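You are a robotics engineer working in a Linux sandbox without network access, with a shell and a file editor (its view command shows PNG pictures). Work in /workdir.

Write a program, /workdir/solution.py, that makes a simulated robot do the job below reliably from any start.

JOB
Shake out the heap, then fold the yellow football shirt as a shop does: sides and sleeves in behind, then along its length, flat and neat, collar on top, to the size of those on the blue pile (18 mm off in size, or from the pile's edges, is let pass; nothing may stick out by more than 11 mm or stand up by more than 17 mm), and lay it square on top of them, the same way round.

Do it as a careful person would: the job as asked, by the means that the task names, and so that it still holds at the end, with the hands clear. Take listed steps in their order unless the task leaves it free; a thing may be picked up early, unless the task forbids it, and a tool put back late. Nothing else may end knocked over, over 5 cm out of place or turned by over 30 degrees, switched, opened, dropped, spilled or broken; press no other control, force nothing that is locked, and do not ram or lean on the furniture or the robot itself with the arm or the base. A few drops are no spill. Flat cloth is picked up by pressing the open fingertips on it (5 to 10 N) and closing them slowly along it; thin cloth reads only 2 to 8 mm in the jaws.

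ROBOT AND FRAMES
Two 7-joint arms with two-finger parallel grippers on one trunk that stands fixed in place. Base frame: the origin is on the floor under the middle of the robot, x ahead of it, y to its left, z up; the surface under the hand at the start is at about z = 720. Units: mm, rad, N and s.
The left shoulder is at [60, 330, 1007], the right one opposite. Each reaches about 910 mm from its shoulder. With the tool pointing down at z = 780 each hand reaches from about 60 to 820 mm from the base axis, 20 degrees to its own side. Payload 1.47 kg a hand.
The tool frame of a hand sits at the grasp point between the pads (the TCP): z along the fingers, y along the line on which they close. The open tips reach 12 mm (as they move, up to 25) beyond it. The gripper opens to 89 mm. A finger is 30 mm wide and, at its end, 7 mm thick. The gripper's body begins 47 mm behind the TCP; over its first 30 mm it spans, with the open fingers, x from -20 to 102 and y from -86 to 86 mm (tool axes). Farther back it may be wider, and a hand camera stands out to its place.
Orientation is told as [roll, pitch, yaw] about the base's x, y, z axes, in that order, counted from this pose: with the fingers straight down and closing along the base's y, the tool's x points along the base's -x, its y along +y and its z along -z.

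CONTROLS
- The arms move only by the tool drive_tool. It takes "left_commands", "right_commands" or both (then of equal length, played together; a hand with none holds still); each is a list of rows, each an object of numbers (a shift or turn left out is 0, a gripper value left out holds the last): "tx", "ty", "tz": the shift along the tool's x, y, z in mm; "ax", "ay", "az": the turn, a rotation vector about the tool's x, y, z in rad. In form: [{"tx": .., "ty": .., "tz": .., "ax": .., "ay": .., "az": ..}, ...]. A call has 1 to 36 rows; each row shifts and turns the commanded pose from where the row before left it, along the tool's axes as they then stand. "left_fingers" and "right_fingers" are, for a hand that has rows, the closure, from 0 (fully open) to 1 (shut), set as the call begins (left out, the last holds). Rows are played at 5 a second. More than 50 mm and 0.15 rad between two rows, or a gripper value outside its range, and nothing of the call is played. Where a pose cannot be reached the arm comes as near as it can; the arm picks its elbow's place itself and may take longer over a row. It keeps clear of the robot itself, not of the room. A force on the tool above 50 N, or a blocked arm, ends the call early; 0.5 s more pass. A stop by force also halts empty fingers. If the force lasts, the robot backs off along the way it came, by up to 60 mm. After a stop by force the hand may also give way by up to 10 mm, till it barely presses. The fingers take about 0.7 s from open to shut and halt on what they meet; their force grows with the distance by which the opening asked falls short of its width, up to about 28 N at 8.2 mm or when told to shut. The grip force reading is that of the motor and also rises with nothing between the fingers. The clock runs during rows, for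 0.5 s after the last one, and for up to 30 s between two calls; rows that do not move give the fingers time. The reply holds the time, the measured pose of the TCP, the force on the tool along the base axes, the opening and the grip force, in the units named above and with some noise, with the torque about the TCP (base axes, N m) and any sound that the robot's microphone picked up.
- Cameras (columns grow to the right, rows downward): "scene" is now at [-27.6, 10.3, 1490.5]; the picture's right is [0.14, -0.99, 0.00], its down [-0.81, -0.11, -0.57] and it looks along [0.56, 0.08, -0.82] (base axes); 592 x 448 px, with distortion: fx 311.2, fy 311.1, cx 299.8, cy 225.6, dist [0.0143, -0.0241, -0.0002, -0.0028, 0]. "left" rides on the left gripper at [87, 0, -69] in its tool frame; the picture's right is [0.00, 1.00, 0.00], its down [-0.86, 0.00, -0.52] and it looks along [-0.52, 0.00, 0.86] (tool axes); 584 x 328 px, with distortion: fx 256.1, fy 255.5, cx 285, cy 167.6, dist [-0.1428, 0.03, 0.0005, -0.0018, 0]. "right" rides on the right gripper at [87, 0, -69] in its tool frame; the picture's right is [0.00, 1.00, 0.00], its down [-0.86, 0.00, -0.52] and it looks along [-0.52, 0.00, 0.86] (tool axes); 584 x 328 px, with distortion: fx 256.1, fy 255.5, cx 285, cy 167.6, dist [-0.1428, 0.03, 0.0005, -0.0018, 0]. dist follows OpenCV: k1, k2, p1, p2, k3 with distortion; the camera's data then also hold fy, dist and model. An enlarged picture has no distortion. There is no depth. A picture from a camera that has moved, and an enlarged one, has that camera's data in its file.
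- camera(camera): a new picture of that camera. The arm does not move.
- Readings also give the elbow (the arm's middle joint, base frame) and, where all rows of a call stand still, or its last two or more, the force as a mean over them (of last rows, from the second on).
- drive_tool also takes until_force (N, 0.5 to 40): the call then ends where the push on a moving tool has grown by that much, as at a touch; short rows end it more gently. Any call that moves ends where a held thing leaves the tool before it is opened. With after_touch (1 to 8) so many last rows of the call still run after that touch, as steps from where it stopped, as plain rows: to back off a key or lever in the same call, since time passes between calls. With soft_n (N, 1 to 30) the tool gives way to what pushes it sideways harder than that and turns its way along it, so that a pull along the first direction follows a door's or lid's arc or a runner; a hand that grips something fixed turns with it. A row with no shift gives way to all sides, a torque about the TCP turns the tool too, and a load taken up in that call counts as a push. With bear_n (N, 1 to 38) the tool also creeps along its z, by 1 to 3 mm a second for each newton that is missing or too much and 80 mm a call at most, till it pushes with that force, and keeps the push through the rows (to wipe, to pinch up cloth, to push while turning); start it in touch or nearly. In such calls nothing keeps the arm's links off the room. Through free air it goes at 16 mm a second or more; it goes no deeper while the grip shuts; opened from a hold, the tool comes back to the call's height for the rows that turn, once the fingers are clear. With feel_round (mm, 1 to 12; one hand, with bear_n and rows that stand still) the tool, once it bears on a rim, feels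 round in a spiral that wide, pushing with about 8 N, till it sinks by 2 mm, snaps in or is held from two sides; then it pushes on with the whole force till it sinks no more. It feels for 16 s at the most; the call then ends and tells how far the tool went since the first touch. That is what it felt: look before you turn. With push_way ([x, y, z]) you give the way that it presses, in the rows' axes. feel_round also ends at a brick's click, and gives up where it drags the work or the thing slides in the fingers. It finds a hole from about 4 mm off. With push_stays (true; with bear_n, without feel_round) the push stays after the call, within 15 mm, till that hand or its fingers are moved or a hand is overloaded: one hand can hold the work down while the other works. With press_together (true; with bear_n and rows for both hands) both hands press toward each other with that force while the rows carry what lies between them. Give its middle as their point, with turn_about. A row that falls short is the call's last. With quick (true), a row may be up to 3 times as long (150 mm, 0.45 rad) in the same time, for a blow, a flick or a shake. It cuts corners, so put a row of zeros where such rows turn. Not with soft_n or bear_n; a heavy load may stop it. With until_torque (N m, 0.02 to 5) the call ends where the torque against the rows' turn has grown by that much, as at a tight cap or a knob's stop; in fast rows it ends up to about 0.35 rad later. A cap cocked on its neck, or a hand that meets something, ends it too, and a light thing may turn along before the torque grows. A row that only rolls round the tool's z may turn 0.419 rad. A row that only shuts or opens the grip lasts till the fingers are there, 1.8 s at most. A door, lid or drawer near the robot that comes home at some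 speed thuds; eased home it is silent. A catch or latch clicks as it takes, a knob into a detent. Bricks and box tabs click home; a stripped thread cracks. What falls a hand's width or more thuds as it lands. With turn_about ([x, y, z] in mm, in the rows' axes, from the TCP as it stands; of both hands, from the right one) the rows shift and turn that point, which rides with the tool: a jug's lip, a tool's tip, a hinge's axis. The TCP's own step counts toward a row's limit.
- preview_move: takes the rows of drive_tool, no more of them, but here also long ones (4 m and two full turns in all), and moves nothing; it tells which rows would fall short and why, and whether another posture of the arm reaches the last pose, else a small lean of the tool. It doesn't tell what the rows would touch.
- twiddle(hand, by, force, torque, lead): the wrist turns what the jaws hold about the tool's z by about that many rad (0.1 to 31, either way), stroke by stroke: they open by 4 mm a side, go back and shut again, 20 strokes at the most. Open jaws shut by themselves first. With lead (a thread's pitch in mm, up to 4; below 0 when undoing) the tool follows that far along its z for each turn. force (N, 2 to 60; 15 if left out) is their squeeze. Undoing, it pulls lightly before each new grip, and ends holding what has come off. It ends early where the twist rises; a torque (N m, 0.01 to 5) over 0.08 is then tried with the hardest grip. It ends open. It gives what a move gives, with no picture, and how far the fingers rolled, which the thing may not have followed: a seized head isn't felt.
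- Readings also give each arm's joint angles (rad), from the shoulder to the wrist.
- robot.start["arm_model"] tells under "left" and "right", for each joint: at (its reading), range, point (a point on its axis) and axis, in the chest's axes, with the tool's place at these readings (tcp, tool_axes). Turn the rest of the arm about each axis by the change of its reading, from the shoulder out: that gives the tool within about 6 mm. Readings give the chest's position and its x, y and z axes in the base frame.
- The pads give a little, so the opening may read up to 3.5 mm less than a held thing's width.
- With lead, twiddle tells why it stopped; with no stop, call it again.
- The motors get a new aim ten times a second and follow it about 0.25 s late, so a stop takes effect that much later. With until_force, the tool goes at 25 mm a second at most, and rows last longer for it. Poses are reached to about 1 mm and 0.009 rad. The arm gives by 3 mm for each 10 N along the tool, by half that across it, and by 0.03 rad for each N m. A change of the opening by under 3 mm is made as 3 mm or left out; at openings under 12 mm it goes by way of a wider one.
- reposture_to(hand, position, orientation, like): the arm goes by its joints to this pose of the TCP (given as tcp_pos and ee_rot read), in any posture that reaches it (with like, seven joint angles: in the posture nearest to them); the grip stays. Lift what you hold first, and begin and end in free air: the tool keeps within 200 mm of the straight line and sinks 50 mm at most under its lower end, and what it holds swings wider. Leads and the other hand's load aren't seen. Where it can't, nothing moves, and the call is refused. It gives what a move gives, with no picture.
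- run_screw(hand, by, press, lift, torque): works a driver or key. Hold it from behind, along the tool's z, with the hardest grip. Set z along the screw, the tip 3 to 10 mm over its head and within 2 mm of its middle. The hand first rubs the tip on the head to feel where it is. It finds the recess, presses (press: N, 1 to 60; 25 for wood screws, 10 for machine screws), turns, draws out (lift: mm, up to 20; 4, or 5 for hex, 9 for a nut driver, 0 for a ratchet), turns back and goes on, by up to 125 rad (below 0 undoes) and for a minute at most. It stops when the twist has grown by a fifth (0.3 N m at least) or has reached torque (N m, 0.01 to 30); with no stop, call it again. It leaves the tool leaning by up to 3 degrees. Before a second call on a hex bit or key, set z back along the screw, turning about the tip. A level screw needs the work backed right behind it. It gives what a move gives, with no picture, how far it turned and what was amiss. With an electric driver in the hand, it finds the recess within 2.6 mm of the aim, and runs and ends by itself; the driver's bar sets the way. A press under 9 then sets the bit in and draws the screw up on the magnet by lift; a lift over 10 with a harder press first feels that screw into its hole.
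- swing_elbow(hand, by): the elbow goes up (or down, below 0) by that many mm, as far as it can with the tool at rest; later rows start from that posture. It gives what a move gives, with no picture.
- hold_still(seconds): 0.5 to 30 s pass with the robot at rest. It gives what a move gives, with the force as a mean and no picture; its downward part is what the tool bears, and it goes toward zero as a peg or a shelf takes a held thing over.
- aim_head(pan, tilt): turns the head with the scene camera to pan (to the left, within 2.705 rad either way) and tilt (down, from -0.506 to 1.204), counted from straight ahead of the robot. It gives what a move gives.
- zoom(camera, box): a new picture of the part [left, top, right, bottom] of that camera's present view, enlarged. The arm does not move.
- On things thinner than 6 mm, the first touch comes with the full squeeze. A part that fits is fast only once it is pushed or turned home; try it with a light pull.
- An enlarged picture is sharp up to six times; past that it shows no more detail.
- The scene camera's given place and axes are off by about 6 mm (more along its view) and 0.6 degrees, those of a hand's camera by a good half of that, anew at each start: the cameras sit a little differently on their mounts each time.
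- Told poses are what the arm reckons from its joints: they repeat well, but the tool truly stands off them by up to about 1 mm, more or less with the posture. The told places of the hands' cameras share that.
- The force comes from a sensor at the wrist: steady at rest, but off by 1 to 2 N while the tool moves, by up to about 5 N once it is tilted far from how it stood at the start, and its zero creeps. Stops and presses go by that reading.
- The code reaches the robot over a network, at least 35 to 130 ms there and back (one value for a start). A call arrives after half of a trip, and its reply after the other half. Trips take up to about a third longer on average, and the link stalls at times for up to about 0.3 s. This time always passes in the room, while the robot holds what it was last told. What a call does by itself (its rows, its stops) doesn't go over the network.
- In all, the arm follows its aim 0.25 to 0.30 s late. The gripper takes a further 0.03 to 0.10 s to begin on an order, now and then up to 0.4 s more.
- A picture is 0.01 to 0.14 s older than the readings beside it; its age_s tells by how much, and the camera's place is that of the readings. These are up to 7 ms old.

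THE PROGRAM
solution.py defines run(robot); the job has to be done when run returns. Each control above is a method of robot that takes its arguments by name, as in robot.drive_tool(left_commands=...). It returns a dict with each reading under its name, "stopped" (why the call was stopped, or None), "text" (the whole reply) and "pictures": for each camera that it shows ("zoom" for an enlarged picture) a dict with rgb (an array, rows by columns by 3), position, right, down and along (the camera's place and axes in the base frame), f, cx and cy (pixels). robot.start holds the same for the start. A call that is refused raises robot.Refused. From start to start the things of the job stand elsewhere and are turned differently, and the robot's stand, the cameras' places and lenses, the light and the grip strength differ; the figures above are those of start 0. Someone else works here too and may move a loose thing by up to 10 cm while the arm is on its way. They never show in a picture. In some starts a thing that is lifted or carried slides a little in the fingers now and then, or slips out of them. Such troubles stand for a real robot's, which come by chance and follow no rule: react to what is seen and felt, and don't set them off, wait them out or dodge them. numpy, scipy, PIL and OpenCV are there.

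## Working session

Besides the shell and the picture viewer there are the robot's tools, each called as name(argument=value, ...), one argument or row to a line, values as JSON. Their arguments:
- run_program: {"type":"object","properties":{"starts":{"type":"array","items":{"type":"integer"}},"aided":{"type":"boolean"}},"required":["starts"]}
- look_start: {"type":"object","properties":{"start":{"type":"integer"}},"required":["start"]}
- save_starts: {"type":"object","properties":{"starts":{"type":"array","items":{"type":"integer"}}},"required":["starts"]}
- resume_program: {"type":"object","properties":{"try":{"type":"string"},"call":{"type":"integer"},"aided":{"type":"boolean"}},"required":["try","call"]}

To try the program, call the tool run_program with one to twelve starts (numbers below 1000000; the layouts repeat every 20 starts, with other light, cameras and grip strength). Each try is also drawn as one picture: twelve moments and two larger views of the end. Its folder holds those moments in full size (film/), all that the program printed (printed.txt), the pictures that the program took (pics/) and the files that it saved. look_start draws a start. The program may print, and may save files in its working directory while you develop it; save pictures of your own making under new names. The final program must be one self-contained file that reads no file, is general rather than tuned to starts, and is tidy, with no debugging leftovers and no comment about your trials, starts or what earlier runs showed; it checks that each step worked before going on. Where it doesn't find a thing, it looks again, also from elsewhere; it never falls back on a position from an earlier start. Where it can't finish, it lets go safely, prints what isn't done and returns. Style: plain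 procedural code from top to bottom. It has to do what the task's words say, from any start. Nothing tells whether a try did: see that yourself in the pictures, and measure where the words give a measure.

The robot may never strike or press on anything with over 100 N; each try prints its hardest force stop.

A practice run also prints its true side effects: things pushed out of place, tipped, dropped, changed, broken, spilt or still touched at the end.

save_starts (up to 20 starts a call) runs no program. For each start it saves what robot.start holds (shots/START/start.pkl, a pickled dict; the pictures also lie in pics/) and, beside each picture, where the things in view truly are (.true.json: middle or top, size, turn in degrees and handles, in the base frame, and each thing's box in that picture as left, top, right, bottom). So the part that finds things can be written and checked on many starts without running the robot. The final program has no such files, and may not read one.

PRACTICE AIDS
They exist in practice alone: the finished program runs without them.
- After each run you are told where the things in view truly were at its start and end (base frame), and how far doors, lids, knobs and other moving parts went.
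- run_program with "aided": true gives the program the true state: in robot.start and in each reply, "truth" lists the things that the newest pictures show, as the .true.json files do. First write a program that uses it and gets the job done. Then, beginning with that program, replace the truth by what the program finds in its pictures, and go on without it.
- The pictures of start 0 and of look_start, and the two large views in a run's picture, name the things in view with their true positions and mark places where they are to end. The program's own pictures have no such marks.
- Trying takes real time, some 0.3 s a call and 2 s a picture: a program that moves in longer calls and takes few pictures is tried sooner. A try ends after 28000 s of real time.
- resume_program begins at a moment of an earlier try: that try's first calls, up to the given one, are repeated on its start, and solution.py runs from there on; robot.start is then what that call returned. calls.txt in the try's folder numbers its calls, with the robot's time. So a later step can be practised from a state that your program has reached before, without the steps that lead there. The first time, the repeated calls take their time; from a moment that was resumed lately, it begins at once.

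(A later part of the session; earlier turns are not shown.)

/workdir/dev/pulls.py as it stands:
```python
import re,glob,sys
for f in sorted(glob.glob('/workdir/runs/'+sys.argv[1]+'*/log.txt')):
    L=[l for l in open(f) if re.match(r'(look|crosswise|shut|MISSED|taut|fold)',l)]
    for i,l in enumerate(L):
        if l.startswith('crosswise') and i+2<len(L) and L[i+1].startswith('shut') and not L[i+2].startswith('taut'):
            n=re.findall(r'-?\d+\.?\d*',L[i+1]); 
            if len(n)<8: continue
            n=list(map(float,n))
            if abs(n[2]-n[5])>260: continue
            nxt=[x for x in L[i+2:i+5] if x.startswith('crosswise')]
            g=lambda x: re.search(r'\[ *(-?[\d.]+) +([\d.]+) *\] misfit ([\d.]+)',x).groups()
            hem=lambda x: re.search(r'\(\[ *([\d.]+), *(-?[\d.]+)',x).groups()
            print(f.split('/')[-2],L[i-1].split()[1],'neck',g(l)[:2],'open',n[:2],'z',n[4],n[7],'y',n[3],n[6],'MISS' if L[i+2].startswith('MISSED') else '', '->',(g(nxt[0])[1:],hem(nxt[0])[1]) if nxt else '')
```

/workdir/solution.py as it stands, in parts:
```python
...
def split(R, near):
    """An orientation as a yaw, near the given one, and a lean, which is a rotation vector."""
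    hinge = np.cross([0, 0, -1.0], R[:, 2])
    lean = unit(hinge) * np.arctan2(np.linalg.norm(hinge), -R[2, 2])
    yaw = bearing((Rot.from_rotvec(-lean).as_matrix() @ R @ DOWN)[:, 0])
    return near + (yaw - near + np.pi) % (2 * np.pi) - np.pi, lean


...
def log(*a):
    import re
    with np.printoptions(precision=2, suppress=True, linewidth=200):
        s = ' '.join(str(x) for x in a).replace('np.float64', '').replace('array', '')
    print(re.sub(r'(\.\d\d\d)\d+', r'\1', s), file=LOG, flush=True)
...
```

View /tmp/s.png

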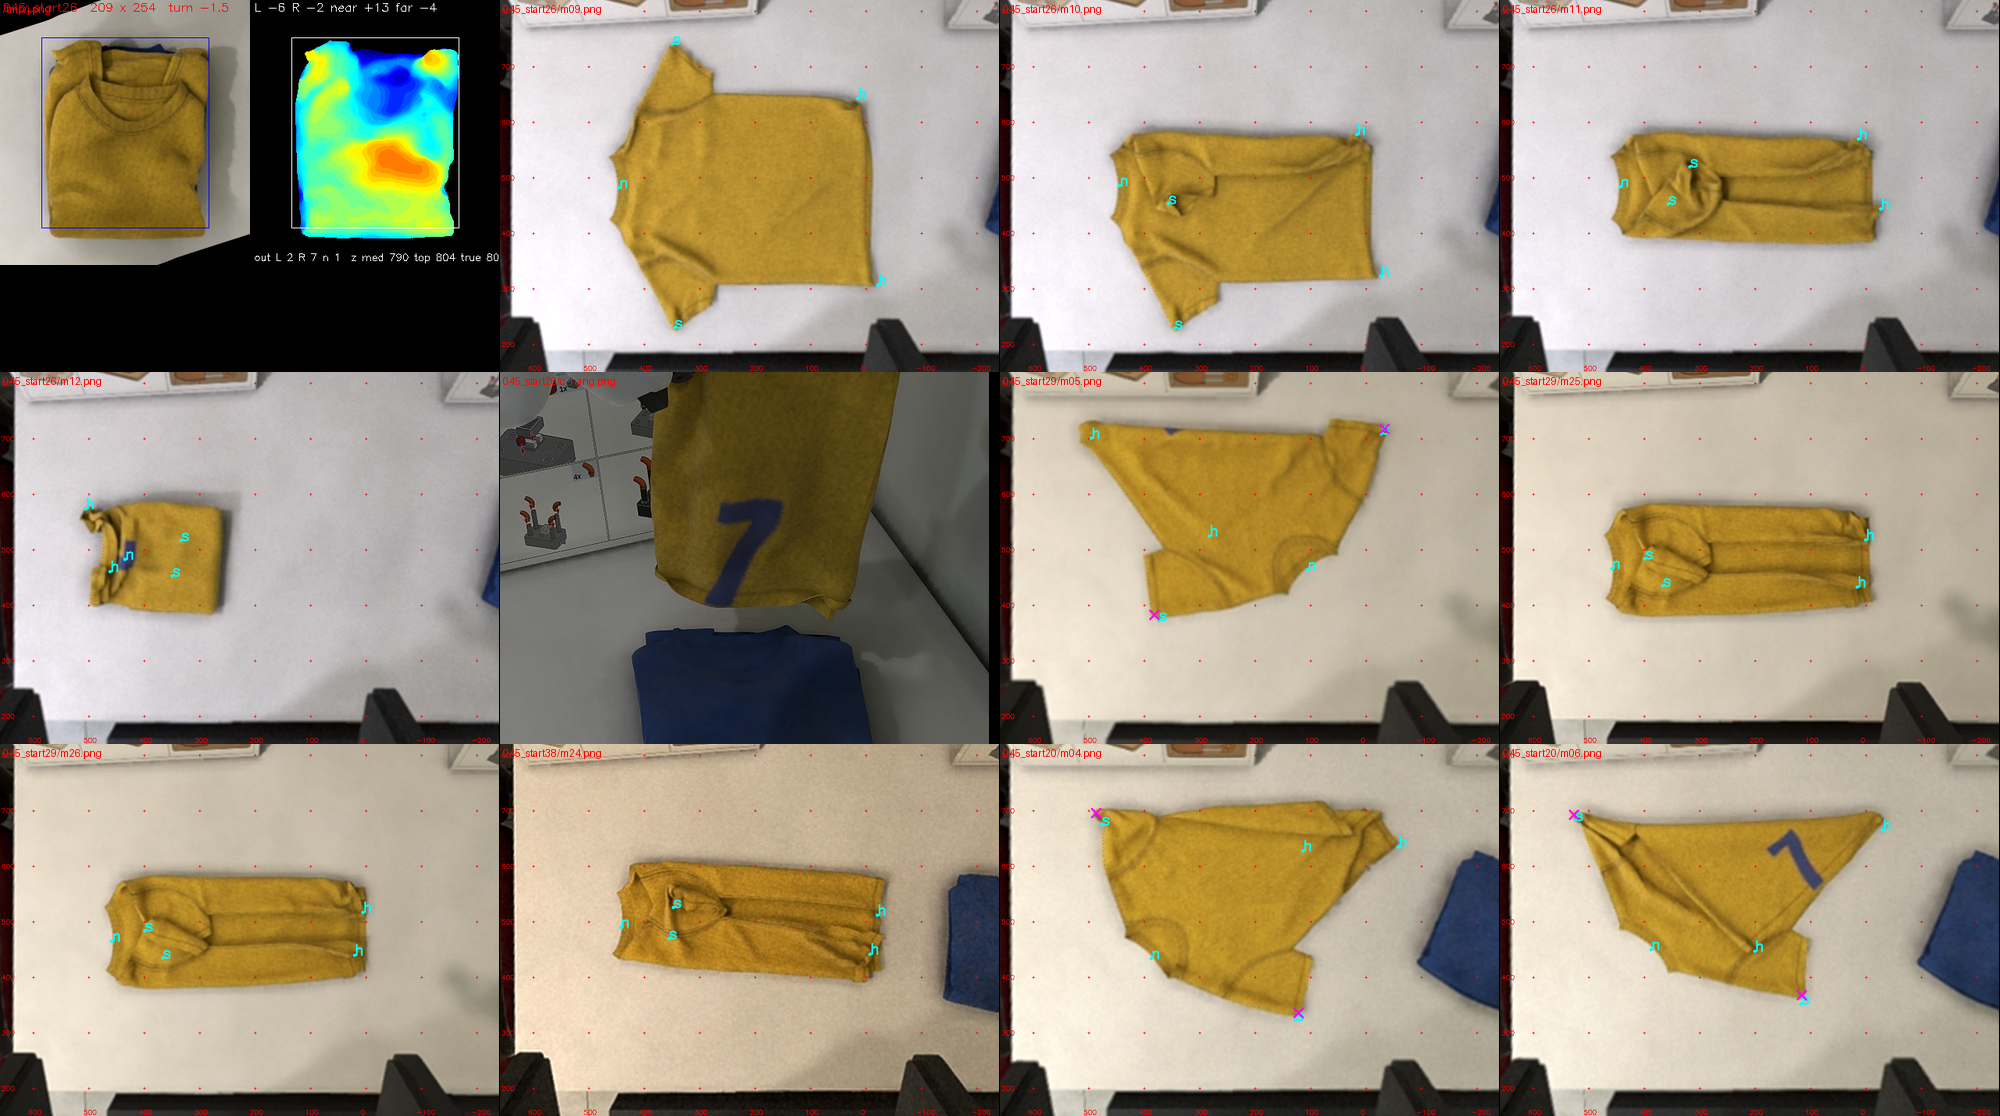

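```bash
cd /workdir/dev; sed -i 's/hem=lambda x: re.search(r.*groups()/hem=lambda x: re.findall(r"-?[\\d.]+",x)[1:3]/' pulls.py; python3 pulls.py 045 | cut -c1-150; R=../runs/045_start; for s in 33 26; do grep -A32 "^strip" $R$s/log.txt | grep -vE "^  #.*(reposture|camera)" | cut -c1-150; grep -B3 -A12 "^packet" $R$s/log.txt | grep -E "truth|packet|shut"; done;  grep -B3 -A3 "other arm" ${R}*/log.txt | cut -c1-220 | head -30
```

```text
045_start20 9 neck ('0.5', '326.83') open [2.2, 5.2] z 721.9 722.53 y 265.85 270.5  -> (('465.66', '10.0'), '-8.58')
045_start25 10 neck ('33.38', '290.85') open [2.7, 5.7] z 724.7 725.51 y 245.9 226.2  -> (('321.11', '78.102'), '131.39')
045_start25 15 neck ('32.81', '309.06') open [2.4, 4.9] z 721.7 724.6 y 258.35 234.71  -> (('338.43', '69.426'), '111.53')
045_start25 22 neck ('29.5', '303.65') open [0.0, 7.6] z 721.3 725.31 y 255.0 237.12 MISS -> (('299.15', '90.354'), '-21.26')
045_start25 23 neck ('31.89', '299.15') open [2.4, 5.7] z 722.2 726.41 y 252.07 228.42  -> (('318.73', '78.102'), '144.03')
045_start26 7 neck ('-1.06', '323.65') open [2.4, 5.9] z 724.3 724.53 y 261.78 266.9  -> (('467.56', '12.165'), '-9.41')
045_start27 11 neck ('39.36', '306.37') open [4.8, 6.4] z 721.6 724.61 y 263.03 230.86  -> (('341.01', '70.767'), '111.08')
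045_start27 14 neck ('19.53', '301.97') open [0.0, 6.0] z 720.9 724.81 y 257.08 226.92 MISS -> (('300.88', '89.822'), '-28.56')
045_start27 15 neck ('31.96', '300.88') open [0.0, 6.9] z 723.8 725.1 y 244.6 219.88 MISS -> (('301.27', '88.022'), '-27.93')
045_start27 16 neck ('29.87', '301.27') open [0.0, 6.0] z 722.6 725.01 y 253.38 222.07 MISS -> (('303.75', '86.764'), '-28.29')
045_start27 19 neck ('30.78', '291.69') open [6.4, 6.0] z 725.3 724.8 y 242.8 229.0  -> (('301.47', '88.566'), '145.46')
045_start29 13 neck ('0.49', '324.55') open [0.0, 1.9] z 721.2 723.12 y 270.87 255.57 MISS -> (('319.69', '79.699'), '-22.36')
045_start29 18 neck ('-5.11', '328.58') open [0.0, 5.3] z 723.2 720.72 y 262.23 274.15 MISS -> (('320.6', '76.550'), '-12.55')
045_start29 19 neck ('-9.48', '320.6') open [0.0, 4.9] z 723.6 722.03 y 257.22 269.68 MISS -> (('318.74', '77.201'), '-12.55')
045_start29 20 neck ('-9.39', '318.74') open [2.3, 3.4] z 721.7 721.12 y 266.05 274.13  -> (('463.48', '13.416'), '1.49')
045_start30 7 neck ('8.55', '345.5') open [3.1, 0.0] z 723.5 724.12 y 259.28 258.52 MISS -> (('338.93', '66.272'), '-39.98')
045_start30 8 neck ('0.52', '338.93') open [2.9, 0.0] z 723.8 724.11 y 248.1 260.74 MISS -> (('341.74', '65.115'), '-42.77')
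045_start30 9 neck ('0.48', '341.74') open [7.2, 5.3] z 724.0 721.11 y 248.49 274.56  -> (('463.54', '12.649'), '-26.59')
045_start33 5 neck ('-6.56', '294.37') open [4.8, 6.5] z 725.2 721.83 y 247.12 256.4  -> (('444.26', '16.0'), '-0.54')
045_start33 8 neck ('13.33', '322.65') open [1.9, 7.2] z 722.6 725.33 y 263.75 256.73  -> (('332.74', '73.348'), '120.86')
045_start33 13 neck ('5.56', '334.05') open [0.0, 6.8] z 721.3 724.12 y 267.69 266.73 MISS -> (('324.01', '74.242'), '-23.56')
045_start33 14 neck ('2.11', '324.01') open [0.0, 6.8] z 722.5 724.72 y 258.64 261.94 MISS -> (('324.03', '74.108'), '-24.47')
045_start33 15 neck ('1.33', '324.03') open [6.5, 3.6] z 722.4 723.93 y 257.89 264.68  -> (('470.45', '12.806'), '-13.4')
045_start35 7 neck ('0.21', '321.94') open [5.1, 6.4] z 722.6 724.52 y 258.76 254.41  -> (('457.75', '16.970'), '-2.64')
045_start35 10 neck ('-2.18', '319.84') open [5.1, 6.1] z 725.0 725.11 y 239.8 248.94  -> (('466.9', '12.649'), '-27.76')
045_start37 9 neck ('4.22', '339.65') open [2.2, 4.4] z 721.5 725.03 y 262.7 256.63  -> (('462.6', '17.888'), '-36.39')
045_start37 14 neck ('1.64', '327.95') open [0.0, 3.7] z 723.6 724.92 y 261.8 260.81 MISS -> (('316.76', '78.0'), '-22.45')
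045_start37 15 neck ('-2.93', '316.76') open [1.9, 7.0] z 724.6 725.22 y 256.65 249.95  -> (('335.67', '68.264'), '120.8')
045_start38 9 neck ('36.26', '305.') open [4.5, 7.5] z 722.1 724.91 y 260.55 231.45  -> (('336.93', '72.801'), '117.94')
045_start38 14 neck ('-7.15', '305.72') open [4.5, 4.5] z 725.8 725.53 y 238.45 237.83  -> (('318.96', '78.638'), '123.41')
045_start38 19 neck ('22.38', '320.51') open [5.7, 3.6] z 721.9 724.93 y 258.65 249.43  -> (('470.96', '10.770'), '-20.64')
045_start39 9 neck ('28.31', '306.61') open [2.9, 4.8] z 722.8 727.31 y 264.72 252.92  -> (('308.37', '84.899'), '151.48')
045_start39 12 neck ('25.05', '294.99') open [2.4, 7.2] z 723.9 725.11 y 256.0 232.57  -> (('317.86', '82.219'), '147.59')
045_start39 17 neck ('0.46', '327.09') open [2.4, 0.0] z 722.3 723.42 y 265.77 265.73 MISS -> (('318.63', '78.102'), '-14.39')
045_start39 18 neck ('16.27', '318.63') open [5.3, 4.8] z 724.6 724.72 y 253.1 259.52  -> (('467.5', '12.0'), '7.74')
strip [[-90.84 -91.43 -94.03 -94.63 -95.19 -93.82 -94.42 -95.01 -95.61 -94.21 -92.8 ]
 [ 92.2   93.64  93.04  94.44  93.85  93.25  94.65  94.06  95.46  96.86  94.27]] [ -8.48 471.32]
  #265 t=524.2 r=2826 drive_tool {'left_fingers': 0.6, 'right_fingers': 0.6, 'left_commands': 7, 'right_commands': 7, 'quick': True} 
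        l [559.7, -4.2, 811.0] [-0.099, -0.134, 3.138] F [0.2, -0.1, -0.4] o 35.5 q [0.443, 0.756, 0.208, 1.395, -0.161, 1.175, 0.672] e [271.0, 218.1
        r [414.3, -1.6, 809.8] [-0.1, 0.133, 3.115] F [0.3, 0.1, -0.1] o 35.5 q [0.258, 0.241, 0.478, 2.332, -0.293, 0.445, 0.99] e [165.1, -277.1, 12
  #266 t=526.0 r=2834 drive_tool {'left_commands': 2, 'right_commands': 2} 
        l [558.3, -5.0, 757.3] [-0.098, -0.133, 3.138] F [0.3, 0.0, -0.4] o 35.5 q [0.452, 0.834, 0.194, 1.422, -0.173, 1.068, 0.681] e [282.0, 210.8,
        r [414.1, -1.1, 758.2] [-0.1, 0.131, 3.115] F [0.5, 0.0, -0.3] o 35.5 q [0.347, 0.38, 0.363, 2.325, -0.454, 0.323, 1.115] e [198.9, -260.0, 12
  #267 t=527.3 r=2843 drive_tool {'left_commands': 4, 'right_commands': 4, 'bear_n': 6} 
        l [556.9, -4.4, 748.5] [-0.096, -0.131, 3.136] F [-1.2, 0.4, 4.7] o 35.5 q [0.452, 0.843, 0.192, 1.435, -0.175, 1.044, 0.681] e [283.0, 210.3,
        r [416.4, 0.3, 749.7] [-0.1, 0.131, 3.115] F [0.0, 0.0, 2.6] o 35.5 q [0.365, 0.41, 0.34, 2.311, -0.476, 0.309, 1.131] e [204.9, -256.0, 1255.
  #268 t=529.1 r=2861 drive_tool {'left_fingers': 1.0, 'right_fingers': 1.0, 'left_commands': 2, 'right_commands': 2, 'bear_n': 6} 
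        l [558.4, -3.3, 749.0] [-0.096, -0.124, 3.136] F [0.3, 0.8, 7.0] o 4.8 q [0.452, 0.84, 0.19, 1.44, -0.178, 1.037, 0.682] e [283.0, 210.9, 1163
        r [417.3, 1.2, 750.3] [-0.105, 0.131, 3.115] F [-0.1, 0.0, 6.0] o 7.6 q [0.361, 0.412, 0.342, 2.307, -0.471, 0.305, 1.127] e [206.0, -256.0, 1
shut [4.8, 7.6] [([555.21,  -0.79, 723.32]), ([420.75,   3.83, 724.66])] [([0.1 , 0.13, 0.  ]), ([ 0.1 , -0.13,  0.  ])]
  #269 t=530.0 r=2870 drive_tool {'left_commands': 1, 'right_commands': 1} 
        l [556.7, -3.4, 767.2] [-0.103, -0.134, -3.138] F [0.5, -0.2, 0.2] o 4.3 q [0.454, 0.813, 0.192, 1.429, -0.169, 1.086, 0.688] e [279.0, 211.8,
        r [416.4, -0.1, 768.2] [-0.103, 0.128, 3.114] F [0.5, 0.2, -0.1] o 7.2 q [0.323, 0.36, 0.391, 2.32, -0.415, 0.351, 1.082] e [194.0, -263.9, 12
  #270 t=535.7 r=2929 drive_tool {'left_commands': 24, 'right_commands': 24} 
        l [565.6, 463.2, 769.1] [-0.005, -0.124, 3.135] F [-0.5, 0.0, -0.2] o 4.3 q [-0.223, 0.534, -0.023, 1.897, -0.033, 0.827, -0.229] e [249.0, 37
        r [412.3, 445.4, 755.8] [-0.906, 0.382, 2.939] F [1.4, -0.2, 0.1] o 6.0 q [1.107, 1.424, -0.077, 0.791, -0.752, -0.049, 1.918] e [196.8, -66.1
  #271 t=536.8 r=2940 drive_tool {'left_fingers': 0.6, 'right_fingers': 0.6, 'left_commands': 1, 'right_commands': 1} 
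        l [565.7, 463.2, 769.1] [-0.005, -0.122, 3.133] F [0.4, 0.1, -0.2] o 35.5 q [-0.223, 0.534, -0.023, 1.899, -0.033, 0.827, -0.229] e [249.0, 37
        r [412.0, 445.1, 757.0] [-0.908, 0.382, 2.939] F [0.1, 0.7, 2.1] o 34.8 q [1.108, 1.421, -0.08, 0.796, -0.752, -0.052, 1.922] e [197.0, -66.0,
  #272 t=538.6 r=2950 drive_tool {'left_commands': 2, 'right_commands': 2} 
        l [576.5, 462.7, 857.3] [-0.005, -0.122, 3.133] F [0.2, -0.2, -0.4] o 35.5 q [-0.218, 0.415, -0.023, 1.798, -0.031, 1.047, -0.23] e [222.0, 36
        r [378.3, 379.4, 807.4] [-0.908, 0.382, 2.939] F [0.4, 0.1, 0.1] o 35.2 q [1.456, 1.08, -0.604, 1.456, -0.684, -0.4, 2.213] e [122.2, -56.0, 1
  #273 t=541.0 r=2952 drive_tool {'left_commands': 5, 'right_commands': 5} 
        l [574.3, 463.0, 862.1] [-0.007, -0.005, 3.133] F [0.1, -0.1, -0.4] o 35.5 q [-0.234, 0.323, -0.017, 1.941, -0.003, 0.881, -0.258] e [199.0, 3
        r [385.9, 388.1, 859.0] [-0.391, 0.086, 3.112] F [0.5, 0.4, -0.1] o 35.2 q [0.831, 1.117, 0.637, 0.906, -0.599, 0.867, 1.358] e [227.0, -101.0
        r [380.0, -230.3, 1086.1] [0.002, 0.001, -1.567] F [0.3, 0.2, -0.1] o 35.2 q [0.311, -0.483, -0.007, 2.157, -0.002, 1.466, -1.269] e [-26.1, -
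        truth [[513.0, 516.0, 722.0], [467.0, 524.0, 722.0], [538.0, 341.0, 740.0], [462.0, 347.0, 727.0]] neck [490.0, 437.0, 722.0] open 0.28 top 762.0
packet (([495.11, 387.32]), ([0.02, 1.  ])) [(195.441), (273.465)]
        truth [[513.0, 516.0, 722.0], [467.0, 524.0, 722.0], [538.0, 341.0, 740.0], [462.0, 347.0, 727.0]] neck [490.0, 437.0, 722.0] open 0.28 top 762.0
strip [[-87.61 -93.1  -94.6  -94.1  -93.6  -95.09 -96.59 -94.09 -93.58 -93.08 -94.58]
 [ 89.57  92.07  94.72  95.22  93.72  92.23  94.73  95.23  95.73  96.24  88.74]] [ -6.55 465.43]
  #163 t=325.8 r=2023 drive_tool {'left_fingers': 0.6, 'right_fingers': 0.6, 'left_commands': 7, 'right_commands': 7, 'quick': True} 
        l [544.7, -0.9, 810.7] [-0.101, -0.143, 3.119] F [-0.3, 0.4, -0.2] o 36.1 q [0.452, 0.71, 0.199, 1.471, -0.147, 1.15, 0.66] e [262.0, 220.0, 1
        r [402.9, 3.2, 810.4] [-0.097, 0.136, 3.087] F [-0.2, 0.0, 0.1] o 35.6 q [0.243, 0.23, 0.52, 2.349, -0.333, 0.447, 1.079] e [162.0, -277.9, 12
  #164 t=327.6 r=2036 drive_tool {'left_commands': 2, 'right_commands': 2} 
        l [543.0, -0.8, 758.0] [-0.101, -0.143, 3.119] F [-0.6, -0.1, 0.5] o 36.1 q [0.461, 0.789, 0.187, 1.499, -0.161, 1.045, 0.668] e [274.0, 213.1
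        r [403.0, 3.4, 759.5] [-0.098, 0.138, 3.088] F [-0.3, -0.1, 0.2] o 35.6 q [0.339, 0.37, 0.393, 2.339, -0.515, 0.33, 1.22] e [196.0, -261.0, 12
  #165 t=329.1 r=2049 drive_tool {'left_commands': 4, 'right_commands': 4, 'bear_n': 6} 
        l [542.5, -0.2, 749.7] [-0.103, -0.139, 3.12] F [-0.7, 0.7, 4.4] o 36.1 q [0.463, 0.799, 0.182, 1.506, -0.164, 1.025, 0.672] e [275.9, 211.9, 
        r [404.8, 5.0, 751.7] [-0.098, 0.138, 3.089] F [-0.7, -0.7, 3.7] o 36.1 q [0.358, 0.398, 0.368, 2.327, -0.539, 0.316, 1.237] e [201.9, -257.0,
  #166 t=331.0 r=2069 drive_tool {'left_fingers': 1.0, 'right_fingers': 1.0, 'left_commands': 2, 'right_commands': 2, 'bear_n': 6} 
        l [544.0, 0.3, 751.7] [-0.103, -0.139, 3.122] F [-0.1, 1.2, 6.6] o 5.5 q [0.463, 0.799, 0.182, 1.501, -0.164, 1.03, 0.672] e [275.9, 211.9, 11
        r [406.1, 5.8, 751.7] [-0.105, 0.143, 3.089] F [-0.5, 0.0, 5.8] o 5.9 q [0.363, 0.4, 0.361, 2.327, -0.548, 0.304, 1.244] e [202.1, -256.1, 125
shut [5.5, 5.9] [([540.47,   3.04, 726.09]), ([409.92,   8.33, 726.11])] [([0.1 , 0.14, 0.  ]), ([ 0.09, -0.15,  0.  ])]
  #167 t=332.1 r=2079 drive_tool {'left_commands': 1, 'right_commands': 1} 
        l [542.0, 0.4, 768.7] [-0.105, -0.147, 3.122] F [-0.4, 0.2, -0.4] o 5.3 q [0.459, 0.768, 0.187, 1.501, -0.155, 1.066, 0.667] e [271.0, 215.2, 
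        r [404.9, 5.0, 769.0] [-0.099, 0.139, 3.089] F [0.1, 0.2, -0.2] o 5.5 q [0.325, 0.347, 0.414, 2.337, -0.483, 0.349, 1.194] e [190.9, -264.0, 1
  #168 t=338.2 r=2144 drive_tool {'left_commands': 23, 'right_commands': 23} 
        l [560.9, 458.6, 768.0] [-0.002, -0.129, 3.105] F [-1.2, 0.6, 1.4] o 5.3 q [-0.206, 0.525, -0.037, 1.918, -0.024, 0.822, -0.257] e [248.0, 371
        r [410.4, 443.5, 755.4] [-0.848, 0.358, 2.938] F [0.2, 0.3, 2.0] o 5.3 q [1.065, 1.398, 0.056, 0.805, -0.827, 0.052, 1.897] e [202.2, -68.0, 1
  #169 t=339.4 r=2160 drive_tool {'left_fingers': 0.6, 'right_fingers': 0.6, 'left_commands': 1, 'right_commands': 1} 
        l [560.8, 458.6, 767.0] [-0.002, -0.129, 3.105] F [-0.6, 0.6, 0.0] o 35.2 q [-0.206, 0.527, -0.037, 1.918, -0.024, 0.82, -0.257] e [248.0, 371
        r [410.1, 443.9, 755.9] [-0.85, 0.358, 2.938] F [0.0, 0.5, 3.1] o 35.6 q [1.066, 1.398, 0.052, 0.803, -0.829, 0.051, 1.901] e [200.9, -68.0, 1
  #170 t=340.6 r=2172 drive_tool {'left_commands': 2, 'right_commands': 2} 
        l [572.7, 457.8, 856.5] [-0.002, -0.131, 3.105] F [-0.4, 0.6, 0.0] o 35.2 q [-0.199, 0.407, -0.037, 1.81, -0.024, 1.051, -0.257] e [221.2, 364
        r [376.8, 381.9, 811.3] [-0.852, 0.356, 2.943] F [-0.5, 0.3, 0.8] o 35.2 q [1.339, 1.012, -0.428, 1.408, -0.885, -0.258, 2.281] e [144.0, -68.
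  #171 t=342.3 r=2179 drive_tool {'left_commands': 4, 'right_commands': 4} 
        l [569.7, 458.5, 861.7] [-0.002, -0.007, 3.105] F [-0.3, 0.1, -0.2] o 35.2 q [-0.218, 0.311, -0.03, 1.96, 0.007, 0.88, -0.288] e [196.1, 362.0
        r [384.7, 390.1, 857.8] [-0.408, 0.07, 3.086] F [-0.4, 0.0, 0.2] o 35.2 q [0.827, 1.114, 0.63, 0.923, -0.583, 0.841, 1.382] e [227.9, -101.8, 
        r [380.4, -229.5, 1086.3] [0.0, -0.002, -1.574] F [0.0, -0.2, -0.1] o 35.2 q [0.302, -0.48, 0.003, 2.154, 0.0, 1.47, -1.264] e [-24.9, -355.9,
        truth [[574.0, 506.0, 736.0], [461.0, 462.0, 753.0], [517.0, 334.0, 743.0], [453.0, 350.0, 728.0]] neck [483.0, 435.0, 722.0] open 0.25 top 768.0
packet (([488.52, 387.11]), ([0.04, 1.  ])) [(197.928), (256.470)]
../runs/045_start25/log.txt-  #187 t=319.7 r=1877 drive_tool {'left_commands': 2, 'right_commands': 2} 
../runs/045_start25/log.txt-        l [572.5, 419.0, 931.1] [-0.002, -0.002, 3.063] F [0.2, 0.1, 0.0] o 33.5 q [0.213, 0.216, -0.414, 1.901, 0.098, 1.045, -0.321] e [172.0, 327.0, 1282.9]
../runs/045_start25/log.txt-        r [345.1, 357.3, 926.2] [0.072, 0.592, -3.089] F [0.0, -1.2, 0.4] o 34.0 q [1.286, 1.223, 0.391, 0.387, -0.962, 1.524, 1.419] e [123.1, -43.9, 1060.8]
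../runs/045_start25/log.txt:        TEXT 187 ['right hand out of reach, approached as far as the arm can: row 1 (row 1: the arm would meet the other arm; short by 23.0 mm and 0.0 rad)']
../runs/045_start25/log.txt-  #188 t=323.4 r=1879 reposture_to {'hand': 'right', 'like': [0.3, -0.49, 0, 2.15, 0, 1.47, -1.3], 'position': [(380.0), (-230.0), (1086.0)], 'orientation': [(0.0), (0.0), (-1.570)]} 
../runs/045_start25/log.txt-        r [379.5, -230.2, 1086.2] [-0.002, 0.002, -1.568] F [0.1, -0.7, 0.4] o 34.0 q [0.298, -0.483, 0.002, 2.155, 0.003, 1.47, -1.274] e [-25.9, -355.9, 1291.0]
../runs/045_start25/log.txt-  #189 t=325.1 r=1881 reposture_to {'hand': 'left', 'like': [0.2, -0.2, 0, 1.26, -0.08, 1.72, 0.18], 'position': [(470.084), (270.0), (1330.423)], 'orientation': [(0.0), (0.349), (3.141)]} 
--
../runs/045_start25/log.txt-  #257 t=448.8 r=2475 drive_tool {'left_commands': 2, 'right_commands': 2} 
../runs/045_start25/log.txt-        l [578.0, 411.1, 932.0] [0.0, -0.002, 3.037] F [0.1, 0.0, 0.1] o 34.0 q [0.042, 0.218, -0.213, 1.88, 0.051, 1.052, -0.295] e [173.8, 336.1, 1282.1]
../runs/045_start25/log.txt-        r [355.9, 352.1, 917.8] [0.082, 0.564, -3.086] F [0.2, -0.7, 0.5] o 34.0 q [1.265, 1.239, 0.387, 0.372, -0.934, 1.52, 1.391] e [129.0, -44.9, 1056.0]
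../runs/045_start25/log.txt:        TEXT 257 ['right hand out of reach, approached as far as the arm can: row 1 (row 1: the arm would meet the other arm; short by 34.0 mm and 0.0 rad)']
../runs/045_start25/log.txt-  #258 t=452.5 r=2478 reposture_to {'hand': 'right', 'like': [0.3, -0.49, 0, 2.15, 0, 1.47, -1.3], 'position': [(380.0), (-230.0), (1086.0)], 'orientation': [(0.0), (0.0), (-1.570)]} 
../runs/045_start25/log.txt-        r [379.8, -229.9, 1086.2] [-0.002, 0.002, -1.571] F [0.1, -0.6, 0.3] o 34.0 q [0.3, -0.482, 0.002, 2.155, 0.002, 1.47, -1.271] e [-25.1, -356.2, 1290.9]
../runs/045_start25/log.txt-  #259 t=454.8 r=2479 reposture_to {'hand': 'left', 'like': [0.2, -0.2, 0, 1.26, -0.08, 1.72, 0.18], 'position': [(470.084), (270.0), (1330.423)], 'orientation': [(0.0), (0.349), (3.141)]} 
--
../runs/045_start27/log.txt-  #350 t=626.7 r=3658 drive_tool {'left_commands': 2, 'right_commands': 2} 
../runs/045_start27/log.txt-        l [577.9, 413.9, 930.6] [0.002, 0.002, -3.126] F [0.5, 0.3, 0.0] o 34.0 q [0.126, 0.223, -0.311, 1.883, 0.08, 1.047, -0.202] e [175.1, 332.0, 1282.0]
../runs/045_start27/log.txt-        r [359.5, 379.6, 899.5] [0.066, 0.745, -3.03] F [-0.8, -0.2, -0.1] o 33.6 q [1.295, 1.311, 0.445, 0.377, -1.18, 1.422, 1.461] e [119.0, -39.9, 1037.0]
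../runs/045_start27/log.txt:        TEXT 350 ['right hand out of reach, approached as far as the arm can: row 1 (row 1: the arm would meet the other arm; short by 44.0 mm and 0.0 rad)']
../runs/045_start27/log.txt-  #351 t=630.5 r=3663 reposture_to {'hand': 'right', 'like': [0.3, -0.49, 0, 2.15, 0, 1.47, -1.3], 'position': [(380.0), (-230.0), (1086.0)], 'orientation': [(0.0), (0.0), (-1.570)]} 
../runs/045_start27/log.txt-        r [380.0, -229.9, 1086.0] [0.004, -0.004, -1.574] F [-0.1, -0.1, 0.4] o 33.6 q [0.307, -0.483, 0.0, 2.157, -0.005, 1.466, -1.26] e [-25.1, -357.0, 1291.0]
../runs/045_start27/log.txt-  #352 t=632.0 r=3665 reposture_to {'hand': 'left', 'like': [0.2, -0.2, 0, 1.26, -0.08, 1.72, 0.18], 'position': [(470.084), (270.0), (1330.423)], 'orientation': [(0.0), (0.349), (3.141)]} 
--
../runs/045_start38/log.txt-  #250 t=479.3 r=2718 drive_tool {'left_fingers': 0.62, 'right_fingers': 0.62, 'left_commands': 1, 'right_commands': 1} 
../runs/045_start38/log.txt-        l [533.8, 409.2, 885.9] [-0.002, 0.0, -3.098] F [0.3, -0.1, -0.3] o 33.9 q [0.166, 0.14, -0.34, 2.128, 0.059, 0.883, -0.166] e [152.0, 331.9, 1290.1]
../runs/045_start38/log.txt-        r [321.1, 383.0, 896.7] [0.01, 0.59, -3.073] F [0.9, -0.4, 0.2] o 33.9 q [1.307, 1.278, 0.445, 0.384, -1.014, 1.442, 1.461] e [114.9, -40.0, 1046.0]
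../runs/045_start38/log.txt:  #251 t=480.0 r=2719 drive_tool {'left_commands': 2, 'right_commands': 2} STOP stopped in row 1 (left hand): the arm was blocked (arm near the other arm); the commanded pose is now the measur
../runs/045_start38/log.txt-        l [533.8, 409.2, 886.0] [-0.002, 0.0, -3.098] F [0.4, 0.0, -0.5] o 33.9 q [0.166, 0.14, -0.34, 2.128, 0.059, 0.883, -0.166] e [152.0, 331.9, 1290.1]
../runs/045_start38/log.txt-        r [321.1, 382.9, 896.7] [0.012, 0.59, -3.073] F [1.0, -0.5, 0.2] o 33.9 q [1.307, 1.278, 0.445, 0.384, -1.014, 1.442, 1.461] e [114.9, -40.0, 1046.0]
```

```bash
cd /workdir/dev; cat > crops.py <<'EOF'
import re,glob,sys,cv2,numpy as np
from PIL import Image
out=[]
for d in sorted(glob.glob('/workdir/runs/'+sys.argv[1]+'*')):
    L=[l for l in open(d+'/log.txt') if re.match(r'(look|state|taut|shut)',l)]
    for i,l in enumerate(L):
        if l.startswith('state crosswise') and L[i-2].startswith('taut'):
            k=int(L[i-1].split()[1]); im=np.array(Image.open(d+'/m%02d.png'%k))[120:540,540:730].copy()
            cv2.putText(im,d[-2:]+'/%d'%k,(2,14),0,0.55,(255,0,0),2); out.append(im)
out=out[:int(sys.argv[2]) if len(sys.argv)>2 else 40]
while len(out)%10: out.append(out[0]*0)
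Image.fromarray(np.vstack([np.hstack(out[i:i+10]) for i in range(0,len(out),10)])).save('/tmp/s.png'); print(len(out))
EOF
python3 crops.py 045 40; grep -n -B1 -A3 "neck(pose, P)\[1\]" old/d_fold_v2.py ../runs/038_start0/solution.py | grep "end ="; for r in 038_start0 040_start17 040_start5 040_start9; do grep -A22 "^strip" ../runs/$r/log.txt | grep -E "^ \[|shut|^        l " | cut -c1-120 | tail -n 7; grep -B4 "^packet" ../runs/$r/log.txt | grep -E "truth|packet" | tail -2; done
```

```text
40
old/d_fold_v2.py:44:            end = spot(pose, sides(pose, P, [380, 400]).mean(), neck(pose, P)[1] - 36 - extra)
../runs/038_start0/solution.py:664:            end = spot(pose, sides(pose, P, [380, 400]).mean(), neck(pose, P)[1] - 62 - extra)
        l [571.2, 24.4, 756.8] [-0.102, -0.105, -3.102] F [-0.2, -0.1, 0.2] o 36.0 q [0.442, 0.796, 0.14, 1.487, -0.15, 
        l [570.3, 24.8, 747.7] [-0.099, -0.101, -3.103] F [-1.6, 0.4, 4.7] o 36.0 q [0.442, 0.808, 0.138, 1.496, -0.152,
        l [571.8, 26.2, 748.9] [-0.103, -0.096, -3.102] F [-0.8, 1.6, 7.0] o 5.6 q [0.442, 0.805, 0.136, 1.497, -0.155, 
shut [5.6, 5.2] [([569.22,  28.77, 723.16]), ([422.01,  26.7 , 723.07])] [([0.1 , 0.11, 0.  ]), ([ 0.1, -0.1,  0. ])]
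        l [569.9, 26.3, 766.2] [-0.101, -0.117, -3.11] F [-0.9, 0.2, -0.2] o 4.8 q [0.435, 0.78, 0.145, 1.484, -0.143, 1
        l [553.7, 425.5, 768.1] [0.0, -0.098, -3.119] F [-1.8, -0.6, 1.0] o 4.8 q [-0.159, 0.471, -0.028, 2.011, -0.003,
        l [553.9, 424.9, 767.3] [0.0, -0.098, -3.119] F [-0.2, -0.3, 0.1] o 36.0 q [-0.157, 0.475, -0.028, 2.009, -0.003
        truth [[512.0, 471.0, 724.0], [436.0, 462.0, 727.0], [499.0, 357.0, 732.0], [454.0, 365.0, 731.0]] neck [488.0, 468.0, 722.0] open 0.28 top 758.0
packet (([479.4 , 356.33]), ([-0.05,  1.  ])) 217.193 240.714
        l [564.6, -16.8, 755.6] [-0.098, -0.127, -3.135] F [0.4, 0.0, 0.6] o 35.5 q [0.449, 0.881, 0.223, 1.351, -0.201,
        l [564.3, -16.2, 747.6] [-0.094, -0.124, -3.135] F [-2.3, 0.9, 7.0] o 35.9 q [0.447, 0.888, 0.222, 1.363, -0.204
        l [565.4, -15.4, 748.8] [-0.098, -0.12, -3.135] F [0.2, 0.9, 5.8] o 3.7 q [0.449, 0.887, 0.22, 1.361, -0.208, 1.
shut [3.7, 3.3] [([562.29, -12.88, 723.11]), ([423.04, -11.92, 721.83])] [([0.1 , 0.13, 0.  ]), ([ 0.1 , -0.13,  0.  ])]
        l [563.3, -15.2, 766.1] [-0.105, -0.131, -3.133] F [-0.1, 0.0, 0.3] o 3.7 q [0.45, 0.86, 0.223, 1.351, -0.199, 1
        l [568.5, 418.0, 767.6] [0.0, -0.117, 3.138] F [-0.2, 0.1, 0.7] o 3.7 q [-0.206, 0.518, 0.044, 1.93, -0.058, 0.8
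        l [569.0, 417.9, 768.0] [0.0, -0.117, 3.138] F [0.1, 0.1, 0.2] o 35.5 q [-0.206, 0.518, 0.044, 1.929, -0.058, 0.
        truth [[514.0, 455.0, 724.0], [474.0, 457.0, 722.0], [524.0, 324.0, 746.0], [457.0, 331.0, 727.0]] neck [497.0, 436.0, 722.0] open 0.26 top 760.0
packet (([498., 337.]), ([0., 1.])) 205.0 239.000
        l [553.2, -24.0, 756.4] [-0.1, -0.115, 3.103] F [0.2, -0.2, -0.5] o 35.6 q [0.384, 0.871, 0.344, 1.396, -0.318, 
        l [553.0, -23.3, 749.1] [-0.101, -0.11, 3.103] F [-0.1, 0.0, 5.3] o 36.0 q [0.386, 0.88, 0.337, 1.405, -0.323, 1
        l [554.5, -22.5, 750.4] [-0.102, -0.103, 3.105] F [0.6, 1.0, 5.9] o 3.6 q [0.386, 0.874, 0.335, 1.408, -0.326, 1
shut [3.6, 6.0] [([551.94, -19.76, 724.67]), ([409.87, -12.1 , 723.9 ])] [([0.11, 0.11, 0.  ]), ([ 0.09, -0.12,  0.  ])]
        l [552.8, -22.5, 767.4] [-0.1, -0.124, 3.096] F [0.2, 0.3, -0.1] o 3.6 q [0.379, 0.853, 0.347, 1.393, -0.307, 1.
        l [581.5, 396.2, 766.9] [0.002, -0.108, 3.089] F [-0.2, -0.2, 0.7] o 3.6 q [-0.325, 0.553, 0.222, 1.894, -0.183,
        l [581.2, 396.3, 766.7] [0.002, -0.11, 3.089] F [0.0, -0.3, 0.2] o 35.6 q [-0.325, 0.553, 0.222, 1.894, -0.182, 
        truth [[566.0, 425.0, 723.0], [466.0, 452.0, 728.0], [544.0, 318.0, 738.0], [461.0, 318.0, 731.0]] neck [500.0, 420.0, 722.0] open 0.27 top 765.0
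packet (([503.67, 328.21]), ([0.06, 1.  ])) 213.565 252.371
```

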